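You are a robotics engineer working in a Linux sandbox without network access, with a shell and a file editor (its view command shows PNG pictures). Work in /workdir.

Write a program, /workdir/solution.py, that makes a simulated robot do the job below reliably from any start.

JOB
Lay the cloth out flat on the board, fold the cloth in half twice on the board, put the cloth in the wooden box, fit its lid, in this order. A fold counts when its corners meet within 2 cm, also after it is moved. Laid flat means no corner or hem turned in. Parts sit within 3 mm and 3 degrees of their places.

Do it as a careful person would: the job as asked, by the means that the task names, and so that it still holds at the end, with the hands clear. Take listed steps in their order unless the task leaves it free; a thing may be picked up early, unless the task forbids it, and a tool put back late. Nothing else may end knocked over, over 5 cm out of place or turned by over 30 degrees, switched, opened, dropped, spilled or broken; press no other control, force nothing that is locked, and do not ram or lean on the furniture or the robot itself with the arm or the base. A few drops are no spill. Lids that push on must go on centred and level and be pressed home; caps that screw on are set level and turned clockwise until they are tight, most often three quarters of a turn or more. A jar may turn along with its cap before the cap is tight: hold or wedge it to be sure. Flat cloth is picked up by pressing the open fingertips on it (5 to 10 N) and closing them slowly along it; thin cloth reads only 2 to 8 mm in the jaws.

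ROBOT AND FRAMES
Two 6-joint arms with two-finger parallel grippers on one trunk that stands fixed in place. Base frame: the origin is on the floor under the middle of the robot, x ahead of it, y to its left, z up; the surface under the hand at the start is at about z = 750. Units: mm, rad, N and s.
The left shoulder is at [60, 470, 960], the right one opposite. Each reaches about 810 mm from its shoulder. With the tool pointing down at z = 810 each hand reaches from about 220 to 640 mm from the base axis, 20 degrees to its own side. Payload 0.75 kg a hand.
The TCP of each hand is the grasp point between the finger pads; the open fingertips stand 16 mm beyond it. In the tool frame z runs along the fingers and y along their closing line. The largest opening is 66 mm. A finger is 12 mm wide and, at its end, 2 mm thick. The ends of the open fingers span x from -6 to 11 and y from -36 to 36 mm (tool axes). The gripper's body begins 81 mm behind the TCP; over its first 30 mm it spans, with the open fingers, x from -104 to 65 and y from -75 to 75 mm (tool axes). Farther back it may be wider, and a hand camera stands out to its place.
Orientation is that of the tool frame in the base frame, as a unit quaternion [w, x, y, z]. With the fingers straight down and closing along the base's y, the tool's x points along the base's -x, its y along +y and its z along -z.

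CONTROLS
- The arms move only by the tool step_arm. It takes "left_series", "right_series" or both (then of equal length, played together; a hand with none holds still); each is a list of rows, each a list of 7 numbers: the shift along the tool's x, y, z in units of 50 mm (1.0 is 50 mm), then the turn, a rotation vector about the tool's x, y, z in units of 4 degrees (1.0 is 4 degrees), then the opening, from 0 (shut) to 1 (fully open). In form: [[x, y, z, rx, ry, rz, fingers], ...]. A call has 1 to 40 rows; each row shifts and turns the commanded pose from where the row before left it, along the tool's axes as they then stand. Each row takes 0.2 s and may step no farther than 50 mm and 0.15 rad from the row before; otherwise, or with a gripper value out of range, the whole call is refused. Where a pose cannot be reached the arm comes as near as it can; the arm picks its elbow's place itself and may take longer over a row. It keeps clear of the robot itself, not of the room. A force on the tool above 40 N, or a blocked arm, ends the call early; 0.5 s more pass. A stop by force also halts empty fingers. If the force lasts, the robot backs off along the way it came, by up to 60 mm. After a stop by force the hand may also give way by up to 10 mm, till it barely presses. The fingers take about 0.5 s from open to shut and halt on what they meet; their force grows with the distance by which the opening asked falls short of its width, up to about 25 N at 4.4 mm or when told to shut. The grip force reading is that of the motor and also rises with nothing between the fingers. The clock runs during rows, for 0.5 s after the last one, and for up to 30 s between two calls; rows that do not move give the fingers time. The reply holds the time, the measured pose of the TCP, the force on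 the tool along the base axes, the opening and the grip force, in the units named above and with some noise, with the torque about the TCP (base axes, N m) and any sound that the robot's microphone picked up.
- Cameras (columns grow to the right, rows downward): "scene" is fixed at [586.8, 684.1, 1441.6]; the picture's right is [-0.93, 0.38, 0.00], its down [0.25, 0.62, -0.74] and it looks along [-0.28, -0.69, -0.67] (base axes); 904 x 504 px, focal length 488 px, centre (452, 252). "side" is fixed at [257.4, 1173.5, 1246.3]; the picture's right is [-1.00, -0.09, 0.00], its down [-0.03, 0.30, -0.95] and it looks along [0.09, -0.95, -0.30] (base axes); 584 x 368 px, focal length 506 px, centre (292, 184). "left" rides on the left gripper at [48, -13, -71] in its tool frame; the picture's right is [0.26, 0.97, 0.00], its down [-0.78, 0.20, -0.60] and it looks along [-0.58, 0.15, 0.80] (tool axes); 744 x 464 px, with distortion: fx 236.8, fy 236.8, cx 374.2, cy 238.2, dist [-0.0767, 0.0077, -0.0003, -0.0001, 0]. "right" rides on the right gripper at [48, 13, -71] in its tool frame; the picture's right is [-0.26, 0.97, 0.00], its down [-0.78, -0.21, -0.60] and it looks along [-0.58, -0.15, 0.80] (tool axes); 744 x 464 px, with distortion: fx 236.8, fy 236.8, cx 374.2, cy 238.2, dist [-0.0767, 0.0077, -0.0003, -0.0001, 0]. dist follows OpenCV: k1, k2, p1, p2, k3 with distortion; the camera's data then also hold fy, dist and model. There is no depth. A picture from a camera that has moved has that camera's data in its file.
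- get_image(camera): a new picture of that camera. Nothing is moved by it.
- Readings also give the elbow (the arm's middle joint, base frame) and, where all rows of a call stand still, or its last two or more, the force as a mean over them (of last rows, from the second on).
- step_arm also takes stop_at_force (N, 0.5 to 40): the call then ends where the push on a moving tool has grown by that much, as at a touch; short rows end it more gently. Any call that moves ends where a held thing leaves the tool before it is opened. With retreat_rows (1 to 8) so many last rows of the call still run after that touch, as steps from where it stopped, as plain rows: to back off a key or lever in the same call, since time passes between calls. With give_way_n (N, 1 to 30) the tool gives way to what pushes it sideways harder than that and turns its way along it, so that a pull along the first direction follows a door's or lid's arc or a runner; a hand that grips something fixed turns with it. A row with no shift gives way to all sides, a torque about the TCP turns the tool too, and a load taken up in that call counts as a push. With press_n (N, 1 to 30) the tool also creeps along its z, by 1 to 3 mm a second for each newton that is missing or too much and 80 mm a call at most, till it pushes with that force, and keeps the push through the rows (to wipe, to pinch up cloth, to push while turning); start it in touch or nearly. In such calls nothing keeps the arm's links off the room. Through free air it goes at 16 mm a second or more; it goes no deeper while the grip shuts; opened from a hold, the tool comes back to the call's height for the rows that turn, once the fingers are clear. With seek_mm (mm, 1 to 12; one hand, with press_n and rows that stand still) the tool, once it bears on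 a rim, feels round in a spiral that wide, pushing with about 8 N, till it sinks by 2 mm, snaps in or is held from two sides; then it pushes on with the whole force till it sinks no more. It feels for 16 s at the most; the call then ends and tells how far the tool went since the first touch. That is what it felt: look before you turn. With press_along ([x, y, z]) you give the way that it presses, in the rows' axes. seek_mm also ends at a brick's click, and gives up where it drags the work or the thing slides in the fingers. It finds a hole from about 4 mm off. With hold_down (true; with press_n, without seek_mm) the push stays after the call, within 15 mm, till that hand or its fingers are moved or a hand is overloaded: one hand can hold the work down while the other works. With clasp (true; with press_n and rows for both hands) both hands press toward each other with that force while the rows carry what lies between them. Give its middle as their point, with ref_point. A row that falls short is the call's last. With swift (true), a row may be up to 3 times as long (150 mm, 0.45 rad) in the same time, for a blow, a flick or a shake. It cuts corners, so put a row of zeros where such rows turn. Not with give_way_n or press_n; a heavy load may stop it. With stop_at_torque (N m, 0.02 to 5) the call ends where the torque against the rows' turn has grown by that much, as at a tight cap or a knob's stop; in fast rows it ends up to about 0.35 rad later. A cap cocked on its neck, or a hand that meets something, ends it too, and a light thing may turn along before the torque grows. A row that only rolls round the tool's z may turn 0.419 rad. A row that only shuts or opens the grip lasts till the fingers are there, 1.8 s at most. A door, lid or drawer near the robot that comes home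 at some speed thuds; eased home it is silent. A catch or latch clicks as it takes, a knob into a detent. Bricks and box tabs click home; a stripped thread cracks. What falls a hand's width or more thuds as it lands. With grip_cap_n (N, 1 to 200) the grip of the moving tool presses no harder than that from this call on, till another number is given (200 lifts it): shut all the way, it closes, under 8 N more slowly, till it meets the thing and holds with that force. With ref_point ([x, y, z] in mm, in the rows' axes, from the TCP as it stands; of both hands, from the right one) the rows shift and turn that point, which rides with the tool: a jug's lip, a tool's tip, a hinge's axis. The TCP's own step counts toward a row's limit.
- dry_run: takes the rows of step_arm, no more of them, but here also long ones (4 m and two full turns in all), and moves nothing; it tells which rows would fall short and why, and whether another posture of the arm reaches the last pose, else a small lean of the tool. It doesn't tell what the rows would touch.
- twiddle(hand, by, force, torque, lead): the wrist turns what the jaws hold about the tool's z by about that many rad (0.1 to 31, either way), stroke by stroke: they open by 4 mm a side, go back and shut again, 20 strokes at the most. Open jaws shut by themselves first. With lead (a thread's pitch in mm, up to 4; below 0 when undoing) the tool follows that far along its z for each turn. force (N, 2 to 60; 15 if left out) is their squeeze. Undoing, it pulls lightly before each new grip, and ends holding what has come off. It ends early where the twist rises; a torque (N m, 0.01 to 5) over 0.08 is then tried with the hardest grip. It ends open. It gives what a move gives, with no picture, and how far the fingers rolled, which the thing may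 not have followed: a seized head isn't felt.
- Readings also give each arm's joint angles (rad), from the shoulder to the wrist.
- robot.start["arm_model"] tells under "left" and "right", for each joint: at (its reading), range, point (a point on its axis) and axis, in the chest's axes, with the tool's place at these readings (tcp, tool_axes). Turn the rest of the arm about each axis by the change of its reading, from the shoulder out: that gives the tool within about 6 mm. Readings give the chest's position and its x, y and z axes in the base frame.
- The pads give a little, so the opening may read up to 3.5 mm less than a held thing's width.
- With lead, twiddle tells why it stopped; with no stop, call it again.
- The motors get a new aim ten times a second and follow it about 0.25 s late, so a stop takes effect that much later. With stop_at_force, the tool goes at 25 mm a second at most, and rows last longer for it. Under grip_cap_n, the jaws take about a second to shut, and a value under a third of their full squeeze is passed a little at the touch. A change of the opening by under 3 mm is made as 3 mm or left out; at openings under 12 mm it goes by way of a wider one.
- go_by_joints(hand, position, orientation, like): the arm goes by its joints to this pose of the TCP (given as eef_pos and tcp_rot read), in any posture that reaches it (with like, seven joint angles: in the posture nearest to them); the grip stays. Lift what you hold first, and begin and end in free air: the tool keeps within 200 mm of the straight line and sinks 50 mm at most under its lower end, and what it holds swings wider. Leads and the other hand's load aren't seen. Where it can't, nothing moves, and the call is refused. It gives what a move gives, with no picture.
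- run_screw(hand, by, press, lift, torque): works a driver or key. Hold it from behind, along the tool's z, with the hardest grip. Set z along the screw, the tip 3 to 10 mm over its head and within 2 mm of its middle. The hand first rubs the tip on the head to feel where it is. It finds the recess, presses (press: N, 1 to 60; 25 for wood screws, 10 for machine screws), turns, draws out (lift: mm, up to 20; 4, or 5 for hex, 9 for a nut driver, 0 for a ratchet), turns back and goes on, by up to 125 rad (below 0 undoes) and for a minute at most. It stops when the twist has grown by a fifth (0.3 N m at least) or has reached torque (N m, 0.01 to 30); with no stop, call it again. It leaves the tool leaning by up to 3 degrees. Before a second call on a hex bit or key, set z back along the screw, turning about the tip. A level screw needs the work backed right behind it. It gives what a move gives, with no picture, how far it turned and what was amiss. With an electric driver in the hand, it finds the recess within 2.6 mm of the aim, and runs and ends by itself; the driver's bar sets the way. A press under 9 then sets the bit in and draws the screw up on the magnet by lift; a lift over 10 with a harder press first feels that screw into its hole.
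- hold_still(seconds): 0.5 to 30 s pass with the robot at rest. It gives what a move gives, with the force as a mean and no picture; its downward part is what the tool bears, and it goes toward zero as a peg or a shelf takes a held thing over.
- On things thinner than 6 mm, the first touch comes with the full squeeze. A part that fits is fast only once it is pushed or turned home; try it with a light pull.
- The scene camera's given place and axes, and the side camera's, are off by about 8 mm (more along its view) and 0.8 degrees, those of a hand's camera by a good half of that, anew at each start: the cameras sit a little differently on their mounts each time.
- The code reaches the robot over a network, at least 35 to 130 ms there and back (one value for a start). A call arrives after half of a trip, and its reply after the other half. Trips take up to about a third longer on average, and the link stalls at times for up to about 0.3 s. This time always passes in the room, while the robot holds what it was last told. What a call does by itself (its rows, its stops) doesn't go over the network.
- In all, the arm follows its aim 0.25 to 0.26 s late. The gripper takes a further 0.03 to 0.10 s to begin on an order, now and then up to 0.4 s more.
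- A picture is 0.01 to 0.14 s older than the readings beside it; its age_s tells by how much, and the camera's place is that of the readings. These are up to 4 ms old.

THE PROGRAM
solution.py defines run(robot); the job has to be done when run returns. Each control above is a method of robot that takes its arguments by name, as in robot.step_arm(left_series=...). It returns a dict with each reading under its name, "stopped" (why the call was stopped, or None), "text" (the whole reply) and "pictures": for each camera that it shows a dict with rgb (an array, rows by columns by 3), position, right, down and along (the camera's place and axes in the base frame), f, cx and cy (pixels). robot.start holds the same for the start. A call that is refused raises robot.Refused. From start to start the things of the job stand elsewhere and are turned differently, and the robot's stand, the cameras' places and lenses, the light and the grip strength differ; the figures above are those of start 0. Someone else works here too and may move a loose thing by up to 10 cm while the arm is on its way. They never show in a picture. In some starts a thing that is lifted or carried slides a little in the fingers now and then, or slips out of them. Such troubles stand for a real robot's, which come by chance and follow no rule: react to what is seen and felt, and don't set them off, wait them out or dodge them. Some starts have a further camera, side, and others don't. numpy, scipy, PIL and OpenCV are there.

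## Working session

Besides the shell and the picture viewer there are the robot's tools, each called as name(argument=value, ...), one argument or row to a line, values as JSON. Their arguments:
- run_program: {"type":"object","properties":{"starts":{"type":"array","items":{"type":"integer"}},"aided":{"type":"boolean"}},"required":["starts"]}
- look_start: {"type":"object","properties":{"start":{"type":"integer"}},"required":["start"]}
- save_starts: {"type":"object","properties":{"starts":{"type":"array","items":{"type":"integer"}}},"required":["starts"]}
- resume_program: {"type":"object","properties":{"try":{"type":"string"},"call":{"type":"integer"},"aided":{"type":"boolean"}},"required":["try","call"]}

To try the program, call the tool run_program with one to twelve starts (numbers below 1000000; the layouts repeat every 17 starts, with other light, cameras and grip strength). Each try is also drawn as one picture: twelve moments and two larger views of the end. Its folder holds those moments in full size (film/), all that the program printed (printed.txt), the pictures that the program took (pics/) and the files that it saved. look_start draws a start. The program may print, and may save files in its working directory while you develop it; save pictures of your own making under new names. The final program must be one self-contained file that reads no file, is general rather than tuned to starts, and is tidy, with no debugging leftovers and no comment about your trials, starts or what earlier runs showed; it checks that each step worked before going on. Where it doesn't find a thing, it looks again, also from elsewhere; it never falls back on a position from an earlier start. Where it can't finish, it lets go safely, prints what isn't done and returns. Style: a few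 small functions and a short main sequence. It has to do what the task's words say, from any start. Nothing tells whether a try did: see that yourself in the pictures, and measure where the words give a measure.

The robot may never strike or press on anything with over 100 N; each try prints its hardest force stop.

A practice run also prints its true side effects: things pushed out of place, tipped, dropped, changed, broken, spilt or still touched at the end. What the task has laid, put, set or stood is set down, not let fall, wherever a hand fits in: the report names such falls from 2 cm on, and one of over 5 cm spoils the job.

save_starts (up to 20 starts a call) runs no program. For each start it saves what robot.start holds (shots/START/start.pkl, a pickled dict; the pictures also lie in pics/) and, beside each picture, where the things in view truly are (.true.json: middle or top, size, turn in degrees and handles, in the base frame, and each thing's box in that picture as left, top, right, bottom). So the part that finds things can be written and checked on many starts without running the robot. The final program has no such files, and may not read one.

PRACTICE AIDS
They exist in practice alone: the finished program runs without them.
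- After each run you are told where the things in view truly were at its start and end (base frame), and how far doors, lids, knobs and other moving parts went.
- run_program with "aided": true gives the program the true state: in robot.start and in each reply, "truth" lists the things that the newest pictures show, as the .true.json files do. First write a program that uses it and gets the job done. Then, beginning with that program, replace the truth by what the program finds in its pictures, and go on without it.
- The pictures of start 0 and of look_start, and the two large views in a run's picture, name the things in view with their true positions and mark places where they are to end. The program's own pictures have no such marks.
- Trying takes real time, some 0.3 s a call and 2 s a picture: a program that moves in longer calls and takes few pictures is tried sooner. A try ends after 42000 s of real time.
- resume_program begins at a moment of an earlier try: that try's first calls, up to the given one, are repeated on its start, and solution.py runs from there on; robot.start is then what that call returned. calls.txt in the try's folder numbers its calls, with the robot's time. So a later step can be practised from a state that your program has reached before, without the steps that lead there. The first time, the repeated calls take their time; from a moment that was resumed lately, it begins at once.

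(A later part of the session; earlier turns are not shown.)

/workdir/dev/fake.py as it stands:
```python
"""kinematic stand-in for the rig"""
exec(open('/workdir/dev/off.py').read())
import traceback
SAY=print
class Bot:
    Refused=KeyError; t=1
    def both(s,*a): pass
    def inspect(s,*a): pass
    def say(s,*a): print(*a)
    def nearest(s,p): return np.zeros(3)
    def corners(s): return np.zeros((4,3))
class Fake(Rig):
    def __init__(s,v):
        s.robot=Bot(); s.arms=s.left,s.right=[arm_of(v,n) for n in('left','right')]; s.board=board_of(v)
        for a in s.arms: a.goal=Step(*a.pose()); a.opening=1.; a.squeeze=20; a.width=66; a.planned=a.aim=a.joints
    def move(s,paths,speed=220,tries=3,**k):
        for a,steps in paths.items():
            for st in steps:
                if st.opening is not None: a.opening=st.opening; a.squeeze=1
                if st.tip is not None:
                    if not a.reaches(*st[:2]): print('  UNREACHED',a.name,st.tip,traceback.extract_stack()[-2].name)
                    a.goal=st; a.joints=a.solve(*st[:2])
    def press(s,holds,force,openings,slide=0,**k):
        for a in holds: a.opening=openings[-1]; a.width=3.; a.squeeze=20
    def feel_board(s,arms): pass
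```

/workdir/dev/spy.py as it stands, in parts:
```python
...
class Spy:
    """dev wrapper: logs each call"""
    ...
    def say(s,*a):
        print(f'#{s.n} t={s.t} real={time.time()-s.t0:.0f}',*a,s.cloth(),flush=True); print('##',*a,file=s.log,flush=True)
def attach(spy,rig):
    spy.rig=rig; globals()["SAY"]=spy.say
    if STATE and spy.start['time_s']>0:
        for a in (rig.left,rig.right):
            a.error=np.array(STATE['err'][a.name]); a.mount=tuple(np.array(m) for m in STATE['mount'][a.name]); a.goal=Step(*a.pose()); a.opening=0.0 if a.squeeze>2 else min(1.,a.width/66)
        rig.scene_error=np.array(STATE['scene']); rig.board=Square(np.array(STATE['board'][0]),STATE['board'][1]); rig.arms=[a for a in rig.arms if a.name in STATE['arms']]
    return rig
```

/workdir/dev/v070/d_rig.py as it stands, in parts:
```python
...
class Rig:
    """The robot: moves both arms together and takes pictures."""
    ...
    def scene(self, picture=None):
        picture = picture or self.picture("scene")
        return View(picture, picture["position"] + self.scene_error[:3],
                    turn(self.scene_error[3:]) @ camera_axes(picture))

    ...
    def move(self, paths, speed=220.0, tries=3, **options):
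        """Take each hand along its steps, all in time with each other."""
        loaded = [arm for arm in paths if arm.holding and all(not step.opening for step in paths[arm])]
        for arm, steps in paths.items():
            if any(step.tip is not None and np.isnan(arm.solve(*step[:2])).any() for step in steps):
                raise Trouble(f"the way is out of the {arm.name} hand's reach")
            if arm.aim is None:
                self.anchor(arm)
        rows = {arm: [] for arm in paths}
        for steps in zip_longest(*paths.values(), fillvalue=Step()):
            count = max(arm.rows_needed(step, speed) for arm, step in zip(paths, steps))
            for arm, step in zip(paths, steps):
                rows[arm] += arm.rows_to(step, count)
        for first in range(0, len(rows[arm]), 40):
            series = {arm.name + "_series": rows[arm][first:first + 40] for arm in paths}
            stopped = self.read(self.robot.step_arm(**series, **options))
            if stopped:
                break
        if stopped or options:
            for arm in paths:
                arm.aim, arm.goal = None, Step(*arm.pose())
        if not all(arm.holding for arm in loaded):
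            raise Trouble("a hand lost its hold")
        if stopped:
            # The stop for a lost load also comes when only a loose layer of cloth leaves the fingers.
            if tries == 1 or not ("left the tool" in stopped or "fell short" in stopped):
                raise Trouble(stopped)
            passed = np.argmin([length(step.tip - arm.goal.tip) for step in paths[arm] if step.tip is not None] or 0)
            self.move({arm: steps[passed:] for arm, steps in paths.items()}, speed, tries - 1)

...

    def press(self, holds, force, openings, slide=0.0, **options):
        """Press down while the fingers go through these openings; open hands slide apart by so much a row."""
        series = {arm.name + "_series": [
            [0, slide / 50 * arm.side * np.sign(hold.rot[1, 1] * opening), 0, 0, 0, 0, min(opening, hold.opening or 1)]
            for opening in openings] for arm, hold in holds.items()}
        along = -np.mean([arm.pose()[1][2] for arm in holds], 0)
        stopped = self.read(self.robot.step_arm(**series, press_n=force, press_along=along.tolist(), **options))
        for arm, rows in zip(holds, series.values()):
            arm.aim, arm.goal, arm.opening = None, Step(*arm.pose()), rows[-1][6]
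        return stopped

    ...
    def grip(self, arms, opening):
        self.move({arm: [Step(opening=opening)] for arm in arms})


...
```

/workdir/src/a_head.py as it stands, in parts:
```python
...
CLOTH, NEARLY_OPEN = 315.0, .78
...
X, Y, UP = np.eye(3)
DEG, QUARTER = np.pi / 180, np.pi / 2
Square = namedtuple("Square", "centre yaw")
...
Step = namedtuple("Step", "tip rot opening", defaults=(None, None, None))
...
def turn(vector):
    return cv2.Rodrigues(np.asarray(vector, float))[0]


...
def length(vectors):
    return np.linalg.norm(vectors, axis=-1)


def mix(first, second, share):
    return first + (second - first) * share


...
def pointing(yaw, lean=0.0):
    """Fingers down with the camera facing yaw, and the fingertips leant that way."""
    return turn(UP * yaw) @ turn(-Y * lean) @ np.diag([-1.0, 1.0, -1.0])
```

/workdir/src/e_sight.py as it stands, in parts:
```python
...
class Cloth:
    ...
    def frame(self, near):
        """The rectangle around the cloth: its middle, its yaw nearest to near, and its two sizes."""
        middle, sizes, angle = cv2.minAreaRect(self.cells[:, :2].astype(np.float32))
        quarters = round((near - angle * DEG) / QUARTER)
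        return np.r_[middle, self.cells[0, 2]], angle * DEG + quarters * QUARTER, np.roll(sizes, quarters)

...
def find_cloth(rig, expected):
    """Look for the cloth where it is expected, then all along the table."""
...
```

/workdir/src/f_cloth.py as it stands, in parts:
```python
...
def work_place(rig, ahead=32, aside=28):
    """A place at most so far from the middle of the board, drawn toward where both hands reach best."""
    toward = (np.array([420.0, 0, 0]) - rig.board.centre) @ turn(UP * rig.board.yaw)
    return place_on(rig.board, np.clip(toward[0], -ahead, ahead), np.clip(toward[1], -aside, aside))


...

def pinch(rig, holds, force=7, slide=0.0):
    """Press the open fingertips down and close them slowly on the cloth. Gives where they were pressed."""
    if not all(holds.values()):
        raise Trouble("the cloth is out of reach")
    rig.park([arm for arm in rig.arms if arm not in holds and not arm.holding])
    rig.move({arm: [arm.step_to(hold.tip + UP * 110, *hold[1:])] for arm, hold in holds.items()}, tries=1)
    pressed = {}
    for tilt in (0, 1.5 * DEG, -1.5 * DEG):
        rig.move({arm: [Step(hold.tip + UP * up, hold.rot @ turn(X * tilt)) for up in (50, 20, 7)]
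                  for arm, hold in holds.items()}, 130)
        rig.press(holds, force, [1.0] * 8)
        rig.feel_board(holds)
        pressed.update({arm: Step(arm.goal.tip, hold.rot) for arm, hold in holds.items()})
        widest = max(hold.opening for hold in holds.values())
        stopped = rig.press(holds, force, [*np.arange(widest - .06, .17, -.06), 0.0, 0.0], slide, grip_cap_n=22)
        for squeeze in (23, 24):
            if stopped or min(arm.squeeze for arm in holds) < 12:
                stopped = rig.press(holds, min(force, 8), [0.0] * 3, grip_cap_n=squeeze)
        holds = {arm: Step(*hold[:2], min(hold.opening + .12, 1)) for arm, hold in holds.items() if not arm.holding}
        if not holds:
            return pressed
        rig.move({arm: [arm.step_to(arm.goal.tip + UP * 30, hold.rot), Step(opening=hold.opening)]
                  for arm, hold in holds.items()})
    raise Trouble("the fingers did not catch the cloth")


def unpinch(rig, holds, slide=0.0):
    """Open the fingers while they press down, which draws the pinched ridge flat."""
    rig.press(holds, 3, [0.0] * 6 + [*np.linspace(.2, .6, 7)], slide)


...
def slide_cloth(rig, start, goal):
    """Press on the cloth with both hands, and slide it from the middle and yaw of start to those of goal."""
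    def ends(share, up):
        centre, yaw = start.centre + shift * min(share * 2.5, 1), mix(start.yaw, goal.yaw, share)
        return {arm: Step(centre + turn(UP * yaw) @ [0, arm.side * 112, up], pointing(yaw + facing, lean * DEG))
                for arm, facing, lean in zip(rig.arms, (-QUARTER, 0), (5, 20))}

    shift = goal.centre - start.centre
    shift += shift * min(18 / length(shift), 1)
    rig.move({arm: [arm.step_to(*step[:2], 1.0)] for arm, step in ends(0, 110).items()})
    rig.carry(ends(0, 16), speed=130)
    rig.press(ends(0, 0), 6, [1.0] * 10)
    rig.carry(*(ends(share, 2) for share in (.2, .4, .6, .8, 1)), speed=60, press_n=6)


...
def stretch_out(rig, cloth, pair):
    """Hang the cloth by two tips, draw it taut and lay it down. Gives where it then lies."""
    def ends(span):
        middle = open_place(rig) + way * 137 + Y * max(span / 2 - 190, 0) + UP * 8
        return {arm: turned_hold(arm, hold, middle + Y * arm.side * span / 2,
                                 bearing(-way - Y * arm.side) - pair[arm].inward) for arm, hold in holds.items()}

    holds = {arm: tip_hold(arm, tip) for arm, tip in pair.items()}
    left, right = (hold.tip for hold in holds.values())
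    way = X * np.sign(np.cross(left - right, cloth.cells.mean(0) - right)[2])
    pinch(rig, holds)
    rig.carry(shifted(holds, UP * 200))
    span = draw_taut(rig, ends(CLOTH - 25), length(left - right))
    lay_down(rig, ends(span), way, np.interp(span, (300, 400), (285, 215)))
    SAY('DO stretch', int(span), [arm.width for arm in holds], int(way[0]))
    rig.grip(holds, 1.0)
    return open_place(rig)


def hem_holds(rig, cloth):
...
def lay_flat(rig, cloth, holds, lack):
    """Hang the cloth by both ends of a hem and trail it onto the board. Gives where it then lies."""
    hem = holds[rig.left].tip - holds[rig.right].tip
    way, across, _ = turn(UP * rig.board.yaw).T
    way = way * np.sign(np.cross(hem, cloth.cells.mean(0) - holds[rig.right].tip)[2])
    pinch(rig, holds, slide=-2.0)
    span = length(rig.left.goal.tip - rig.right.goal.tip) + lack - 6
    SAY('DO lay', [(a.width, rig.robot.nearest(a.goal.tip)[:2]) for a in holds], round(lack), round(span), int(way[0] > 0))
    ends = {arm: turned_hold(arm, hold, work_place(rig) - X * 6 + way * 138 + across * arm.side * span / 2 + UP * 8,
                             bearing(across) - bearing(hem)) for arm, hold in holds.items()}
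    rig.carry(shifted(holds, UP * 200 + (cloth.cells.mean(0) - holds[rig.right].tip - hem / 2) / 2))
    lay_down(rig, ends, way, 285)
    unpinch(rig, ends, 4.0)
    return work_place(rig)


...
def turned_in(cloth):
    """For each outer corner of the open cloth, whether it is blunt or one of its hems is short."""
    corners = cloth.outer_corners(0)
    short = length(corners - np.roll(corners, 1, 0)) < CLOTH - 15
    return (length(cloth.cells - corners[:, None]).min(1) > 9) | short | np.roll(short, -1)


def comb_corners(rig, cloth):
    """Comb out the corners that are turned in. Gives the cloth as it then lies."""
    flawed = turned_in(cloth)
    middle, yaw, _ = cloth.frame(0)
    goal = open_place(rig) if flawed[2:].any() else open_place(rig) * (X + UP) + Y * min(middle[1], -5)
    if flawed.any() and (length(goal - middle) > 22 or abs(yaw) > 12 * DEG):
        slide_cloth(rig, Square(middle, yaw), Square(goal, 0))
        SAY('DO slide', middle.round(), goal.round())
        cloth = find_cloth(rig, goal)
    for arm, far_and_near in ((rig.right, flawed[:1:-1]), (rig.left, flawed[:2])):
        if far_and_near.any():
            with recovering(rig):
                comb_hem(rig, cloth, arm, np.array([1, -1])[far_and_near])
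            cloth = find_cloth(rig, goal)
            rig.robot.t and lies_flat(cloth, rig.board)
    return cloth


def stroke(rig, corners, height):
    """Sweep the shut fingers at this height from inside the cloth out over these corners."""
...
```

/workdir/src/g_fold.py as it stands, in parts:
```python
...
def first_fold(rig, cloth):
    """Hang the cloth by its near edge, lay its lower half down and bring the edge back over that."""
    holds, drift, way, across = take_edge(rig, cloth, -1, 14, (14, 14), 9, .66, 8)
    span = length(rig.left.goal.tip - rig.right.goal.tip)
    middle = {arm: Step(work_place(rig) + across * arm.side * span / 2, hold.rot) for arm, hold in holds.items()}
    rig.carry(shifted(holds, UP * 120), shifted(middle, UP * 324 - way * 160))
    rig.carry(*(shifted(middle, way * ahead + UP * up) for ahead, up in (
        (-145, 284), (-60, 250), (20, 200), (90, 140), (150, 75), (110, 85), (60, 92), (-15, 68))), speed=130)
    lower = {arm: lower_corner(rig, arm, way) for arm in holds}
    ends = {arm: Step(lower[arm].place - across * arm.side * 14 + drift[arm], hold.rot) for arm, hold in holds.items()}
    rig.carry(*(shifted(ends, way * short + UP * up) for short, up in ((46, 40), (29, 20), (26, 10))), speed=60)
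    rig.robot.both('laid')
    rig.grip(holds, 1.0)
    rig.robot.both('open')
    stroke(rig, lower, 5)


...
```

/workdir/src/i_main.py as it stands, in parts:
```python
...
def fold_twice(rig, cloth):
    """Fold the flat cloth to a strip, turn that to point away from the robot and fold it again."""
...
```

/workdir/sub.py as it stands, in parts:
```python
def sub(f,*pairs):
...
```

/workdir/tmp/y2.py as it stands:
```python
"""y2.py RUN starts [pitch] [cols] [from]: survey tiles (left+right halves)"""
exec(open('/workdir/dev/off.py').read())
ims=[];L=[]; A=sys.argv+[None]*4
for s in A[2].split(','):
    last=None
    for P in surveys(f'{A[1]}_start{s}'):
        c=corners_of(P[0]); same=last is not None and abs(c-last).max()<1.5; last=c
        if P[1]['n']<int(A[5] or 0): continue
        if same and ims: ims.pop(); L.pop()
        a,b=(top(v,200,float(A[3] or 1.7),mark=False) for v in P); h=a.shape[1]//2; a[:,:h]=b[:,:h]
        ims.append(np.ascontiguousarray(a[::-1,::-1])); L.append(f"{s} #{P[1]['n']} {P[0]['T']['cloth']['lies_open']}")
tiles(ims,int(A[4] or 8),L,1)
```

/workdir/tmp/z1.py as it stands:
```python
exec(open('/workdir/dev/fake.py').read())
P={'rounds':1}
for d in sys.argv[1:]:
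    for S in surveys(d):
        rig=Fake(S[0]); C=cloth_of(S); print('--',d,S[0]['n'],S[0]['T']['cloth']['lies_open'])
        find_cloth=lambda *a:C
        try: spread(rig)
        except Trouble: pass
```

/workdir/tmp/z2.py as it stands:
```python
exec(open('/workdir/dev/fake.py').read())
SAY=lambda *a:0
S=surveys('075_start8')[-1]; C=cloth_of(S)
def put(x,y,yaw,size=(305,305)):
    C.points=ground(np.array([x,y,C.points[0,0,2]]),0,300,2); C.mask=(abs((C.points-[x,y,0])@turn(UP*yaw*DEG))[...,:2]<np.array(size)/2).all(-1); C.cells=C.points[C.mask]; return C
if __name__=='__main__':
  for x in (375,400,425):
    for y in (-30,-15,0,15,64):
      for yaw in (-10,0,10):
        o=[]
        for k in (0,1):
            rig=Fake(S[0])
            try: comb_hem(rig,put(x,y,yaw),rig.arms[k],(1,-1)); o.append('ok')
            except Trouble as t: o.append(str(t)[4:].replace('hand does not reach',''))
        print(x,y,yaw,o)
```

run_program(
  starts=[0,1,2,3,5,6,7,8],
  aided=true,
)

```text
start 0: the program ran to its end; ended at 458 s after 222 calls; force stops 0; side effects: none; picture: runs/076_start0/film.png
truly, at the start (base frame, mm): cloth middle [456.0, 279.0, 765.0], its own corners [[426.0, 346.0, 745.0], [372.0, 281.0, 751.0], [552.0, 269.0, 745.0], [464.0, 349.0, 746.0]], 23% lying open; board top [398.0, -69.0, 750.0], turned -91.0 degrees; cloth box top [301.0, -417.0, 750.0], turned -91.0 degrees; wooden lid middle [562.0, -417.0, 766.0], turned -73.0 degrees; wooden box middle [301.0, -417.0, 767.0], turned -91.0 degrees
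truly, at the end (base frame, mm): cloth middle [409.0, -37.0, 752.0], its own corners [[263.0, 126.0, 751.0], [254.0, -187.0, 751.0], [558.0, -201.0, 755.0], [569.0, 112.0, 756.0]], 98% lying open; board top [398.0, -69.0, 750.0], turned -91.0 degrees; cloth box top [301.0, -417.0, 750.0], turned -91.0 degrees; wooden lid middle [562.0, -417.0, 766.0], turned -73.0 degrees; wooden box middle [301.0, -417.0, 767.0], turned -91.0 degrees

start 1: the program ran to its end; ended at 584 s after 273 calls; force stops 0; side effects: none; picture: runs/076_start1/film.png
truly, at the start (base frame, mm): cloth middle [465.0, 190.0, 755.0], its own corners [[426.0, 253.0, 739.0], [370.0, 185.0, 748.0], [577.0, 173.0, 739.0], [466.0, 266.0, 740.0]], 26% lying open; board top [434.0, -149.0, 744.0], turned -91.0 degrees; cloth box top [337.0, -497.0, 744.0], turned -91.0 degrees; wooden lid middle [604.0, -496.0, 760.0], turned 99.0 degrees; wooden box middle [337.0, -497.0, 760.0], turned -91.0 degrees
truly, at the end (base frame, mm): cloth middle [408.0, -122.0, 747.0], its own corners [[254.0, 28.0, 745.0], [266.0, -268.0, 745.0], [558.0, -221.0, 745.0], [558.0, 28.0, 745.0]], 87% lying open; board top [434.0, -149.0, 744.0], turned -91.0 degrees; cloth box top [337.0, -497.0, 744.0], turned -91.0 degrees; wooden lid middle [604.0, -496.0, 760.0], turned 99.0 degrees; wooden box middle [337.0, -497.0, 760.0], turned -91.0 degrees

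start 2: the program ran to its end; ended at 388 s after 185 calls; force stops 0; side effects: none; picture: runs/076_start2/film.png
truly, at the start (base frame, mm): cloth middle [427.0, 351.0, 755.0], its own corners [[405.0, 417.0, 734.0], [342.0, 364.0, 741.0], [535.0, 308.0, 734.0], [442.0, 409.0, 734.0]], 22% lying open; board top [421.0, -32.0, 739.0], turned -91.0 degrees; cloth box top [324.0, -381.0, 739.0], turned -91.0 degrees; wooden lid middle [600.0, -383.0, 755.0], turned -117.0 degrees; wooden box middle [324.0, -381.0, 755.0], turned -91.0 degrees
truly, at the end (base frame, mm): cloth middle [412.0, -4.0, 741.0], its own corners [[565.0, -166.0, 740.0], [567.0, 146.0, 740.0], [270.0, 160.0, 742.0], [253.0, -152.0, 742.0]], 96% lying open; board top [421.0, -32.0, 739.0], turned -91.0 degrees; cloth box top [324.0, -381.0, 739.0], turned -91.0 degrees; wooden lid middle [600.0, -383.0, 755.0], turned -117.0 degrees; wooden box middle [324.0, -381.0, 755.0], turned -91.0 degrees

start 3: the program ran to its end; ended at 574 s after 268 calls; force stops 0; side effects: none; picture: runs/076_start3/film.png
truly, at the start (base frame, mm): cloth middle [487.0, 199.0, 766.0], its own corners [[453.0, 255.0, 745.0], [396.0, 208.0, 755.0], [607.0, 171.0, 745.0], [484.0, 267.0, 747.0]], 25% lying open; board top [454.0, -141.0, 750.0], turned -91.0 degrees; cloth box top [360.0, -490.0, 750.0], turned -91.0 degrees; wooden lid middle [607.0, -522.0, 766.0], turned 91.0 degrees; wooden box middle [360.0, -490.0, 767.0], turned -91.0 degrees
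truly, at the end (base frame, mm): cloth middle [423.0, -118.0, 752.0], its own corners [[275.0, 47.0, 751.0], [268.0, -258.0, 762.0], [569.0, -285.0, 752.0], [583.0, 31.0, 751.0]], 98% lying open; board top [454.0, -141.0, 750.0], turned -91.0 degrees; cloth box top [360.0, -490.0, 750.0], turned -91.0 degrees; wooden lid middle [607.0, -522.0, 766.0], turned 91.0 degrees; wooden box middle [360.0, -490.0, 767.0], turned -91.0 degrees

start 5: the program ran to its end; ended at 501 s after 232 calls; force stops 0; side effects: none; picture: runs/076_start5/film.png
truly, at the start (base frame, mm): cloth middle [425.0, 282.0, 755.0], its own corners [[371.0, 321.0, 740.0], [341.0, 250.0, 742.0], [534.0, 302.0, 740.0], [398.0, 356.0, 741.0]], 24% lying open; board top [431.0, -74.0, 745.0], turned -85.0 degrees; cloth box top [370.0, -430.0, 745.0], turned -85.0 degrees; wooden lid middle [656.0, -426.0, 761.0], turned 100.0 degrees; wooden box middle [370.0, -430.0, 761.0], turned -85.0 degrees
truly, at the end (base frame, mm): cloth middle [420.0, -35.0, 749.0], its own corners [[576.0, -184.0, 747.0], [553.0, 124.0, 750.0], [271.0, 94.0, 746.0], [290.0, -184.0, 765.0]], 90% lying open; board top [431.0, -74.0, 745.0], turned -85.0 degrees; cloth box top [370.0, -430.0, 745.0], turned -85.0 degrees; wooden lid middle [656.0, -426.0, 761.0], turned 100.0 degrees; wooden box middle [370.0, -430.0, 761.0], turned -85.0 degrees

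start 6: the program ran to its end; ended at 486 s after 233 calls; force stops 0; side effects: none; picture: runs/076_start6/film.png
truly, at the start (base frame, mm): cloth middle [356.0, 301.0, 768.0], its own corners [[333.0, 369.0, 747.0], [271.0, 315.0, 758.0], [458.0, 265.0, 748.0], [373.0, 369.0, 750.0]], 23% lying open; board top [438.0, -94.0, 752.0], turned -84.0 degrees; cloth box top [384.0, -452.0, 752.0], turned -84.0 degrees; wooden lid middle [663.0, -409.0, 768.0], turned -90.0 degrees; wooden box middle [384.0, -452.0, 769.0], turned -84.0 degrees
truly, at the end (base frame, mm): cloth middle [423.0, -59.0, 755.0], its own corners [[579.0, -185.0, 753.0], [568.0, 89.0, 757.0], [272.0, 98.0, 753.0], [269.0, -212.0, 753.0]], 93% lying open; board top [438.0, -94.0, 752.0], turned -84.0 degrees; cloth box top [384.0, -452.0, 752.0], turned -84.0 degrees; wooden lid middle [663.0, -409.0, 768.0], turned -90.0 degrees; wooden box middle [384.0, -452.0, 769.0], turned -84.0 degrees

start 7: the program ran to its end; ended at 455 s after 209 calls; force stops 0; side effects: none; picture: runs/076_start7/film.png
truly, at the start (base frame, mm): cloth middle [321.0, 296.0, 769.0], its own corners [[306.0, 359.0, 750.0], [242.0, 328.0, 757.0], [417.0, 240.0, 752.0], [363.0, 367.0, 752.0]], 25% lying open; board top [369.0, -66.0, 756.0], turned -90.0 degrees; cloth box top [282.0, -415.0, 755.0], turned -90.0 degrees; wooden lid middle [532.0, -469.0, 771.0], turned 93.0 degrees; wooden box middle [282.0, -415.0, 772.0], turned -90.0 degrees
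truly, at the end (base frame, mm): cloth middle [397.0, -40.0, 758.0], its own corners [[246.0, 121.0, 761.0], [553.0, 115.0, 757.0], [546.0, -200.0, 759.0], [243.0, -193.0, 756.0]], 97% lying open; board top [369.0, -66.0, 756.0], turned -90.0 degrees; cloth box top [282.0, -415.0, 755.0], turned -90.0 degrees; wooden lid middle [532.0, -469.0, 771.0], turned 93.0 degrees; wooden box middle [282.0, -415.0, 772.0], turned -90.0 degrees

start 8: the program ran to its end; ended at 530 s after 262 calls; force stops 0; side effects: none; picture: runs/076_start8/film.png
truly, at the start (base frame, mm): cloth middle [284.0, 316.0, 748.0], its own corners [[249.0, 375.0, 731.0], [190.0, 322.0, 741.0], [388.0, 297.0, 731.0], [300.0, 395.0, 731.0]], 23% lying open; board top [380.0, -14.0, 736.0], turned -86.0 degrees; cloth box top [314.0, -369.0, 736.0], turned -86.0 degrees; wooden lid middle [559.0, -381.0, 752.0], turned 7.0 degrees; wooden box middle [314.0, -369.0, 753.0], turned -86.0 degrees
truly, at the end (base frame, mm): cloth middle [407.0, -6.0, 739.0], its own corners [[260.0, -170.0, 737.0], [565.0, -147.0, 737.0], [549.0, 161.0, 744.0], [243.0, 138.0, 740.0]], 98% lying open; board top [380.0, -14.0, 736.0], turned -86.0 degrees; cloth box top [314.0, -369.0, 736.0], turned -86.0 degrees; wooden lid middle [559.0, -381.0, 752.0], turned 7.0 degrees; wooden box middle [314.0, -369.0, 753.0], turned -86.0 degrees
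```

```bash
cd /workdir && SKIP='^#[0-9]+ bit [0-9.]+ [0-1]\.' W=1800 ./pw 076
```

```text
== 0: #21 flat? 0.19 open=0.23 #30 DO shake #34 flat? 0.27 open=0.27 #57 DO stretch 396 [1.5, 8.1] -1 #61 flat? 0.49 open=0.5 #77 DO stretch 281 [2.4, 7.2] 1 #81 flat? 0.8 [308 269 283 265] [1 11 4 3] 231 [0.007, 0.008, 0.017, 0.049] open=0.79 #87 DO slide [430 -12 754] [400 0 752] #97 DO comb r [1 -1] 2.1 #122 flat? 0.76 [310 268 292 234] [6 3 8 2] 219 [0.009, 0.01, 0.024, 0.025] open=0.78 #127 DO comb l [1 -1] 2.1 #152 flat? 0.77 [304 244 308 252] [3 7 5 3] 227 [0.009, 0.01, 0.013, 0.018] open=0.78 #156 DO lay [(2.4, array([-14., -21])), (2.4, array([-21., 13]))] 10 222 1 #167 flat? 0.95 [312 310 312 296] [1 6 4 9] 184 [0.005, 0.01, 0.011, 0.028] open=0.97 #173 DO slide [417 -47 754] [400 0 752] #183 DO comb r [1 -1] 2.1 #199 bit 7.2 12.4 #207 flat? 0.87 [309 306 307 252] [3 6 5 2] 210 [0.008, 0.01, 0.016, 0.017] open=0.87 #211 DO lay [(2.4, array([-18., -16])), (2.4, array([-16., 17]))] 4 222 1 #222 flat? 0.98 [311 311 314 311] [2 5 4 3] 193 [0.008, 0.01, 0.01, 0.012] open=0.98   

== 1: #21 flat? 0.24 open=0.26 #30 DO shake #34 flat? 0.38 open=0.39 #46 DO stretch 218 [2.6, 2.4] -1 #50 flat? 0.66 open=0.67 #62 DO stretch 215 [2.2, 3.2] -1 #66 flat? 0.7 [268 278 267 238] [10 12 18 7] 285 [0.016, 0.023, 0.036] open=0.71 #90 TROUBLE [65.9, 2.6] the fingers did not catch the cloth #95 flat? 0.74 [275 281 277 238] [9 5 17 11] 295 [0.018, 0.019, 0.061] open=0.75 #114 TROUBLE [65.9, 2.6] the fingers did not catch the cloth #119 flat? 0.76 [272 282 272 247] [8 4 0 12] 296 [0.012, 0.019, 0.053] open=0.77 #123 DO lay [(2.4, array([-15., -16])), (2.4, array([27., 0]))] 47 226 1 #134 flat? 0.9 [279 316 302 313] [6 4 9 11] 185 [0.009, 0.012, 0.017, 0.048] open=0.89 #140 DO slide [413 -128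 748] [400 0 746] #150 DO comb r [1] 2.7 #166 flat? 0.75 [264 299 302 234] [11 6 15 3] 278 [0.012, 0.014, 0.02, 0.024] open=0.76 #171 DO comb l [1] 2.4 going on from the pose as read: it found no way there; nothing moved #186 flat? 0.7 [266 237 306 256] [4 4 10 1] 302 [0.01, 0.014, 0.014, 0.018] open=0.71 #190 DO lay [(2.4, array([13., -13])), (2.4, array([18., 18]))] 3 215 0 #201 flat? 0.91 [283 309 310 316] [4 2 6 1] 186 [0.009, 0.01, 0.012, 0.026] open=0.91 #207 DO slide [413 -120 748] [400 0 746] #217 DO comb r [1] 3.0 #233 flat? 0.78 [266 303 295 244] [7 3 8 8] 278 [0.008, 0.009, 0.016, 0.023] open=0.8 #238 DO comb l [1] 2.4 going on from the pose as read: it found no way there; nothing moved #253 flat? 0.69 open=0.71 #257 DO lay [(2.2, array([16., -12])), (2.4, array([12., 18]))] 8 214 0 #268 flat? 0.88 [280 304 290 314] [2 3 7 4] 183 [0.007, 0.01, 0.016, 0.029] open=0.87 #271 flat? 0.87 [280 304 290 314] [3 3 9 4] 183 [0.01, 0.01, 0.013, 0.03] open=0.87   

== 2: #21 flat? 0.19 open=0.22 #30 DO shake #34 flat? 0.22 open=0.23 #57 DO stretch 408 [1.5, 2.3] 1 #61 flat? 0.5 open=0.52 #73 DO stretch 262 [1.9, 2.3] -1 #77 flat? 0.96 [318 306 288 309] [3 0 2 2] 211 [0.006, 0.007, 0.028, 0.051] open=0.93 #82 DO comb r [-1] 2.7 #98 flat? 0.83 [313 304 306 213] [2 6 7 2] 188 [0.008, 0.011, 0.014, 0.015] open=0.84 #103 DO comb l [-1] 2.3 #119 flat? 0.75 [315 244 309 230] [3 5 3 2] 206 [0.009, 0.009, 0.011, 0.015] open=0.75 #123 DO lay [(2.7, array([-11., -15])), (2.3, array([-16., 17]))] -4 216 1 #134 flat? 0.95 [298 299 311 310] [7 5 2 2] 203 [0.008, 0.009, 0.016, 0.028] open=0.94 #140 DO slide [417 5 737] [400 34 735] #150 DO comb r [1] 3.0 going on from the pose as read: it found no way there; nothing moved #165 flat? 0.83 [306 304 304 215] [4 7 6 6] 213 [0.007, 0.009, 0.014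, 0.018] open=0.82 #165 TROUBLE [66.1, 63.8] the cloth is out of reach #169 flat? 0.83 [306 304 305 215] [5 7 7 4] 213 [0.007, 0.008, 0.017, 0.017] open=0.82 #173 DO lay [(2.7, array([-12., -14])), (2.3, array([-12., 17]))] 9 224 1 #184 flat? 0.97 [311 306 310 313] [6 4 0 4] 189 [0.01, 0.01, 0.016, 0.018] open=0.96   

== 3: #21 flat? 0.19 open=0.25 #30 DO shake #34 flat? 0.25 open=0.25 #50 TROUBLE [10.8, 65.9] the fingers did not catch the cloth #55 flat? 0.19 open=0.25 #64 DO shake #68 flat? 0.47 open=0.48 #84 TROUBLE [5.7, 65.9] the fingers did not catch the cloth #89 flat? 0.47 open=0.48 #110 DO stretch 396 [2.5, 1.9] -1 #114 flat? 0.48 open=0.48 #129 DO stretch 275 [2.1, 1.9] 1 #133 flat? 0.93 [304 301 276 318] [2 4 15 3] 301 [0.009, 0.012, 0.025, 0.03] open=0.91 #140 DO comb r [-1] 3.6 #156 flat? 0.83 [309 302 277 244] [2 8 17 4] 286 [0.008, 0.015, 0.019, 0.039] open=0.82 #163 DO comb l [-1] 3.8 going on from the pose as read: it found no way there; nothing moved #178 flat? 0.78 [312 246 304 256] [5 9 7 1] 313 [0.011, 0.012, 0.013, 0.014] open=0.78 #182 DO lay [(2.5, array([-19., -19])), (2.5, array([-18., 16]))] 1 219 1 #193 flat? 0.94 [313 310 286 313] [2 2 11 6] 198 [0.01, 0.01, 0.016] open=0.94 #199 DO slide [422 -109 753] [400 0 751] #211 DO comb r [-1] 2.7 #227 flat? 0.8 [306 302 298 220] [6 7 10 6] 272 [0.007, 0.011, 0.016, 0.026] open=0.8 #234 DO comb l [-1] 3.2 going on from the pose as read: it found no way there; nothing moved #249 flat? 0.75 [302 249 308 242] [7 5 7 7] 293 [0.008, 0.009, 0.013, 0.019] open=0.76 #255 DO lay [(2.1, array([7., -13])), (3.6, array([13., 11]))] -1 218 0 #266 flat? 0.98 [316 312 311 311] [3 3 8 6] 192 [0.009, 0.009, 0.009, 0.012] open=0.98   

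== 5: #21 flat? 0.23 open=0.24 #30 DO shake #34 flat? 0.37 open=0.34 #54 TROUBLE [1.9, 65.8] the fingers did not catch the cloth #59 flat? 0.3 open=0.31 #74 DO stretch 238 [2.9, 2.6] -1 #78 flat? 0.28 open=0.3 #91 DO stretch 205 [1.9, 3.5] -1 #95 flat? 0.43 open=0.45 #108 DO stretch 234 [2.2, 2.9] 1 #112 flat? 0.69 open=0.7 #116 DO lay [(3.8, array([-10., -13])), (2.7, array([-12., -4]))] 10 212 0 #127 flat? 0.78 [279 256 274 294] [6 0 20 6] 193 [0.013, 0.014, 0.045, 0.059] open=0.78 #131 DO lay [(1.4, array([-15., 9])), (2.9, array([-6., 13]))] 36 222 1 #142 flat? 0.83 [279 287 269 296] [4 4 16 5] 167 [0.018, 0.024, 0.042, 0.057] open=0.85 #148 DO slide [428 -46 745] [400 0 743] #158 DO comb r [1 -1] 2.6 going on from the pose as read: it found no way there; nothing moved #182 flat? 0.68 open=0.69 #187 DO comb l [1 -1] 3.7 going on from the pose as read: it found no way there; nothing moved #195 bit 5.4 11.3 #211 flat? 0.66 open=0.67 #216 DO lay [(2.2, array([4., -25])), (2.6, array([-10., 21]))] 8 221 1 #227 flat? 0.9 [309 297 301 298] [5 8 10 2] 197 [0.008, 0.008, 0.02, 0.029] open=0.9 #230 flat? 0.9 [309 296 300 297] [4 7 10 2] 196 [0.009, 0.011, 0.023, 0.024] open=0.9   

== 6: #21 flat? 0.21 open=0.23 #30 DO shake #37 flat? 0.25 open=0.26 #41 DO lay [(2.5, array([-4., -24])), (11.3, array([-3., -6]))] 36 216 1 #52 flat? 0.51 open=0.51 #56 DO lay [(3.2, array([-8., 5])), (2.5, array([21., 2]))] 14 216 0 #67 flat? 0.78 [261 259 290 307] [5 9 4 1] 200 [0.011, 0.018, 0.036, 0.056] open=0.79 #73 DO slide [394 -52 755] [400 0 753] #83 DO comb r [1 -1] 10.1 going on from the pose as read: it found no way there; nothing moved #107 flat? 0.72 [258 277 299 222] [1 5 8 6] 230 [0.011, 0.015, 0.015, 0.021] open=0.73 #112 DO comb l [1 -1] 2.3 #119 bit 3.4 2.3 going on from the pose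 as read: it found no way there; nothing moved #136 flat? 0.69 open=0.7 #140 DO lay [(2.2, array([-2., -31])), (2.5, array([-10., 3]))] 39 220 1 #151 flat? 0.93 [289 290 316 316] [10 6 4 3] 209 [0.007, 0.009, 0.011, 0.027] open=0.92 #157 DO slide [424 -56 755] [400 0 753] #167 DO comb r [1] 2.5 going on from the pose as read: it found no way there; nothing moved #182 flat? 0.83 [278 288 307 263] [10 2 11 4] 253 [0.01, 0.012, 0.021, 0.026] open=0.83 #187 DO comb l [1 -1] 1.6 going on from the pose as read: it found no way there; nothing moved #211 flat? 0.72 [270 222 304 274] [16 9 6 8] 269 [0.01, 0.014, 0.015, 0.025] open=0.74 #215 DO lay [(3.1, array([-14., -25])), (2.5, array([-17., -1]))] 30 222 1 #226 flat? 0.93 [296 296 314 314] [5 3 3 3] 208 [0.007, 0.009, 0.011, 0.013] open=0.93 #229 flat? 0.93 [294 296 316 314] [5 3 3 3] 208 [0.006, 0.008, 0.011, 0.015] open=0.93   

== 7: #21 flat? 0.13 open=0.25 #30 DO shake #37 flat? 0.24 open=0.26 #58 DO stretch 357 [2.1, 2.4] 1 #62 flat? 0.54 open=0.53 #74 DO stretch 235 [2.8, 2.4] -1 #78 flat? 0.85 [305 282 277 295] [8 0 11 5] 211 [0.009, 0.011, 0.025] open=0.84 #83 DO comb r [1 -1] 2.4 #108 flat? 0.77 [309 299 293 192] [3 4 6 7] 189 [0.004, 0.007, 0.01, 0.042] open=0.77 #113 DO comb l [1 -1] 2.4 #138 flat? 0.67 open=0.67 #142 DO lay [(2.4, array([-10., -19])), (2.4, array([-14., 15]))] 4 212 1 #153 flat? 0.94 [306 306 312 294] [4 5 3 4] 183 [0.006, 0.008, 0.012, 0.021] open=0.95 #159 DO slide [396 -39 758] [400 0 756] #169 DO comb r [1 -1] 2.4 #194 flat? 0.85 [309 306 308 232] [3 9 8 3] 202 [0.005, 0.008, 0.009, 0.01] open=0.85 #198 DO lay [(2.4, array([16., -11])), (2.4, array([9., 17]))] -1 214 0 #209 flat? 0.98 [316 312 314 308] [4 2 4 3] 185 [0.006, 0.007, 0.01, 0.01] open=0.97   

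== 8: #21 flat? 0.21 open=0.23 #30 DO shake #37 flat? 0.2 open=0.23 #56 DO stretch 328 [2.2, 2.6] -1 #60 flat? 0.52 open=0.51 #78 TROUBLE [1.9, 65.5] the fingers did not catch the cloth #83 flat? 0.49 open=0.51 #99 DO stretch 341 [1.9, 3.4] -1 #103 flat? 0.54 open=0.55 #122 DO stretch 249 [1.9, 9.6] 1 #126 flat? 0.92 [285 294 312 310] [2 2 3 7] 208 [0.01, 0.01, 0.01, 0.023] open=0.91 #131 DO comb r [1] 2.4 #147 flat? 0.86 [306 303 308 250] [5 5 5 8] 203 [0.009, 0.009, 0.01, 0.021] open=0.87 #147 TROUBLE [66.0, 63.8] the cloth is out of reach #151 flat? 0.87 [310 306 310 249] [7 5 4 8] 203 [0.007, 0.01, 0.011, 0.021] open=0.87 #155 DO lay [(2.4, array([18., -13])), (2.4, array([19., 14]))] 5 213 0 #166 flat? 0.93 [307 306 298 307] [3 2 5 6] 189 [0.009, 0.011, 0.015, 0.019] open=0.93 #172 DO slide [399 16 735] [400 53 733] #182 DO comb r [-1] 2.2 #198 flat? 0.88 [308 309 308 252] [3 2 6 7] 209 [0.008, 0.009, 0.011, 0.019] open=0.88 #198 TROUBLE [63.6, 66.0] the cloth is out of reach #202 flat? 0.88 [308 310 309 254] [4 2 6 7] 208 [0.01, 0.011, 0.012, 0.014] open=0.88 #206 DO lay [(2.4, array([19., -11])), (2.4, array([22., 8]))] 2 213 0 #217 flat? 0.92 [306 283 306 307] [1 4 2 7] 183 [0.011, 0.014, 0.014, 0.019] open=0.92 #222 DO comb l [1 -1] 2.4 going on from the pose as read: it found no way there; nothing moved #246 flat? 0.8 [312 217 286 303] [4 8 8 5] 211 [0.008, 0.009, 0.01, 0.014] open=0.81 #250 DO lay [(2.4, array([9., -16])), (2.4, array([20., 8]))] 20 214 0 #261 flat? 0.97 [313 308 311 310] [2 1 4 6] 183 [0.009, 0.009, 0.013, 0.014] open=0.98   
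```

```bash
cd /workdir && python3 tmp/y2.py 076 1,5,6 1.6 8 110
```

```text
(no output)
```

View /workdir/tmp/a.png

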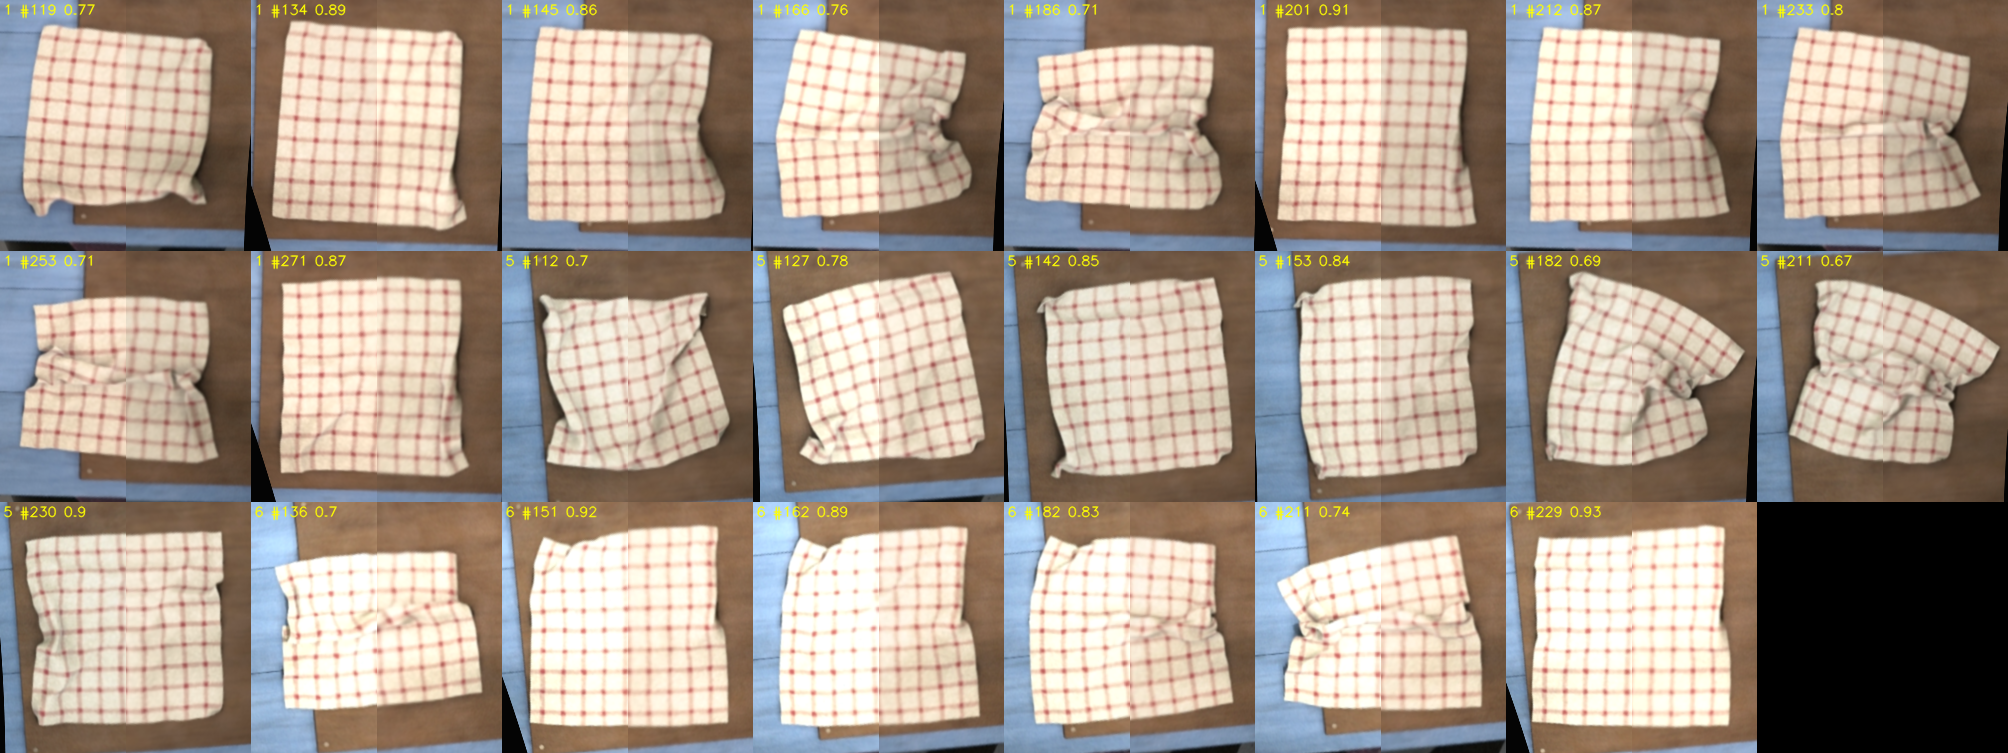

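```bash
cd /workdir && python3 - <<'EOF'
import glob,json,numpy as np
for d in sorted(glob.glob('shots/*'),key=lambda d:int(d[6:])):
    f=glob.glob(d+'/pics/*scene.json')
    if f:
        j=json.load(open(f[0])); print(d[6:],np.round(j['position']).astype(int),round(j['f']),end=' | ')
EOF
```

```text
0 [ 587  684 1442] 488 | 1 [ 637  564 1484] 465 | 2 [ 684  503 1634] 423 | 3 [ 720  553 1486] 468 | 4 [ 927 -266 1641] 449 | 5 [ 643  467 1652] 434 | 6 [ 571  477 1662] 425 | 7 [ 110  580 1671] 549 | 8 [ 390  706 1523] 558 | 9 [ 508  985 1658] 664 | 10 [ 619  500 1645] 433 | 11 [ 762  482 1594] 441 | 12 [ 574  592 1543] 439 | 13 [ 219  696 1401] 528 | 14 [ 737  613 1467] 457 | 15 [ 312  849 1919] 598 | 16 [ 617  568 1633] 439 | 17 [ 404  979 2244] 692 | 18 [ 731  280 1687] 445 | 19 [ 689  702 1420] 552 | 21 [ 667  329 1692] 432 | 24 [ 175  584 2004] 675 | 32 [ 685  378 1762] 484 | 38 [ 729  644 1886] 619 | 41 [ 672  619 1433] 463 | 49 [ 557  682 1556] 507 | 55 [ 912 -347 1694] 462 | 72 [ 691  898 1824] 672 | 100 [ 289 1011 1611] 692 | 101 [ 375  750 1990] 590 | 102 [ 668  665 1423] 477 | 103 [ 675  550 1486] 446 | 104 [ 147  678 1978] 685 | 105 [ 614  524 1569] 449 | 107 [ 478  522 1644] 417 | 108 [ 532  686 1433] 544 | 109 [ 670  639 1409] 471 | 110 [-109  781 1849] 692 | 111 [ 638  654 1458] 456 | 112 [ 230  765 1386] 503 | 
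```

```bash
cd /workdir && python3 - <<'EOF'
from sub import sub
sub('src/d_rig.py','if stopped or options:','if stopped or "press_n" in options:',
 ('    def press(','        along = '),'''    def press(self, holds, force, openings, slides=None, **options):
        """Press down while the fingers go through these openings. Till they are shut, each row slides the hand."""
        series = {arm.name + "_series": [
            [*(slides[arm] @ hold.rot / 50 if slides and opening else (0, 0, 0)), 0, 0, 0,
             min(opening, hold.opening or 1)] for opening in openings] for arm, hold in holds.items()}
''')
sub('src/f_cloth.py','force=7, slide=0.0)','force=7, slides=None)','0.0, 0.0], slide, grip','0.0, 0.0], slides, grip',
 'def unpinch(rig, holds, slide=0.0)','def unpinch(rig, holds, slides=None)','7)], slide)','7)], slides)',
 'pinch(rig, holds, slide=-2.0)','pinch(rig, holds, slides={arm: -2 * arm.side * hem / length(hem) for arm in holds})',
 'unpinch(rig, ends, 4.0)','unpinch(rig, ends, {arm: 4 * arm.side * across for arm in holds})',
 ('    def ends(share, up)','    shift = goal'),'''    def ends(share, up):
        lead, yaw = min(share * 2.5, 1), mix(start.yaw, goal.yaw, share)
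        return {arm: Step(start.centre + shift * lead + turn(UP * yaw) @ [0, arm.side * (108 + 10 * lead), up],
                          pointing(yaw + facing, lean * DEG))
                for arm, facing, lean in zip(rig.arms, (-QUARTER, 0), (5, 20))}

''',
 ('''    flawed = turned_in(cloth)
    middle, yaw, _''','    goal = open'),'''    middle, yaw, _ = cloth.frame(0)
    deep, wide = np.std(cloth.cells @ turn(UP * yaw), 0)[:2] * 12 ** .5
    if wide < min(deep - 8, CLOTH - 13):
        slide_cloth(rig, Square(middle, yaw), Square(work_place(rig), QUARTER))
        SAY('DO turn', round(deep), round(wide))
        cloth = find_cloth(rig, work_place(rig))
    flawed, (middle, yaw, _) = turned_in(cloth), cloth.frame(0)
''')
sub('src/g_fold.py','-1, 14, (14, 14), 9, .66, 8)','-1, 32, (17, 17), 9, .68, 7)',
 'across * arm.side * 14 + drift','across * arm.side * 17 + drift',
 '((46, 40), (29, 20), (26, 10))','((62, 40), (47, 20), (45, 10))',
 '''    rig.grip(holds, 1.0)
    rig.robot.both('open')
    stroke(rig, lower, 5)
''','''    unpinch(rig, ends, dict.fromkeys(holds, -3 * way))
    rig.robot.both('open')
''')
EOF
cat > dev/e31.py <<'EOF'
P={'rounds':14}
def run(robot):
    spy=Spy(robot); rig=attach(spy,Rig(spy))
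    try: fold_twice(rig,find_cloth(rig,work_place(rig)))
    except Exception: import traceback; spy.say(traceback.format_exc()[-700:])
    print(' '*3000)
EOF
./mk.py dev/e31.py 076_start2 184
```

```text
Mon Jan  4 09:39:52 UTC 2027
```

resume_program(
  try="076_start2",
  call=184,
  aided=true,
)

```text
start 2: the program ran to its end; ended at 540 s after 94 calls; force stops 0; side effects: none; picture: runs/077_start2/film.png
truly, at the start (base frame, mm): cloth middle [427.0, 351.0, 755.0], its own corners [[405.0, 417.0, 734.0], [342.0, 364.0, 741.0], [535.0, 308.0, 734.0], [442.0, 409.0, 734.0]], 22% lying open; board top [421.0, -32.0, 739.0], turned -91.0 degrees; cloth box top [324.0, -381.0, 739.0], turned -91.0 degrees; wooden lid middle [600.0, -383.0, 755.0], turned -117.0 degrees; wooden box middle [324.0, -381.0, 755.0], turned -91.0 degrees
truly, at the end (base frame, mm): cloth middle [332.0, 5.0, 749.0], its own corners [[421.0, 56.0, 752.0], [268.0, -78.0, 740.0], [265.0, -63.0, 742.0], [256.0, -13.0, 766.0]], 23% lying open; board top [421.0, -32.0, 739.0], turned -91.0 degrees; cloth box top [324.0, -381.0, 739.0], turned -91.0 degrees; wooden lid middle [600.0, -383.0, 755.0], turned -117.0 degrees; wooden box middle [324.0, -381.0, 755.0], turned -91.0 degrees
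```

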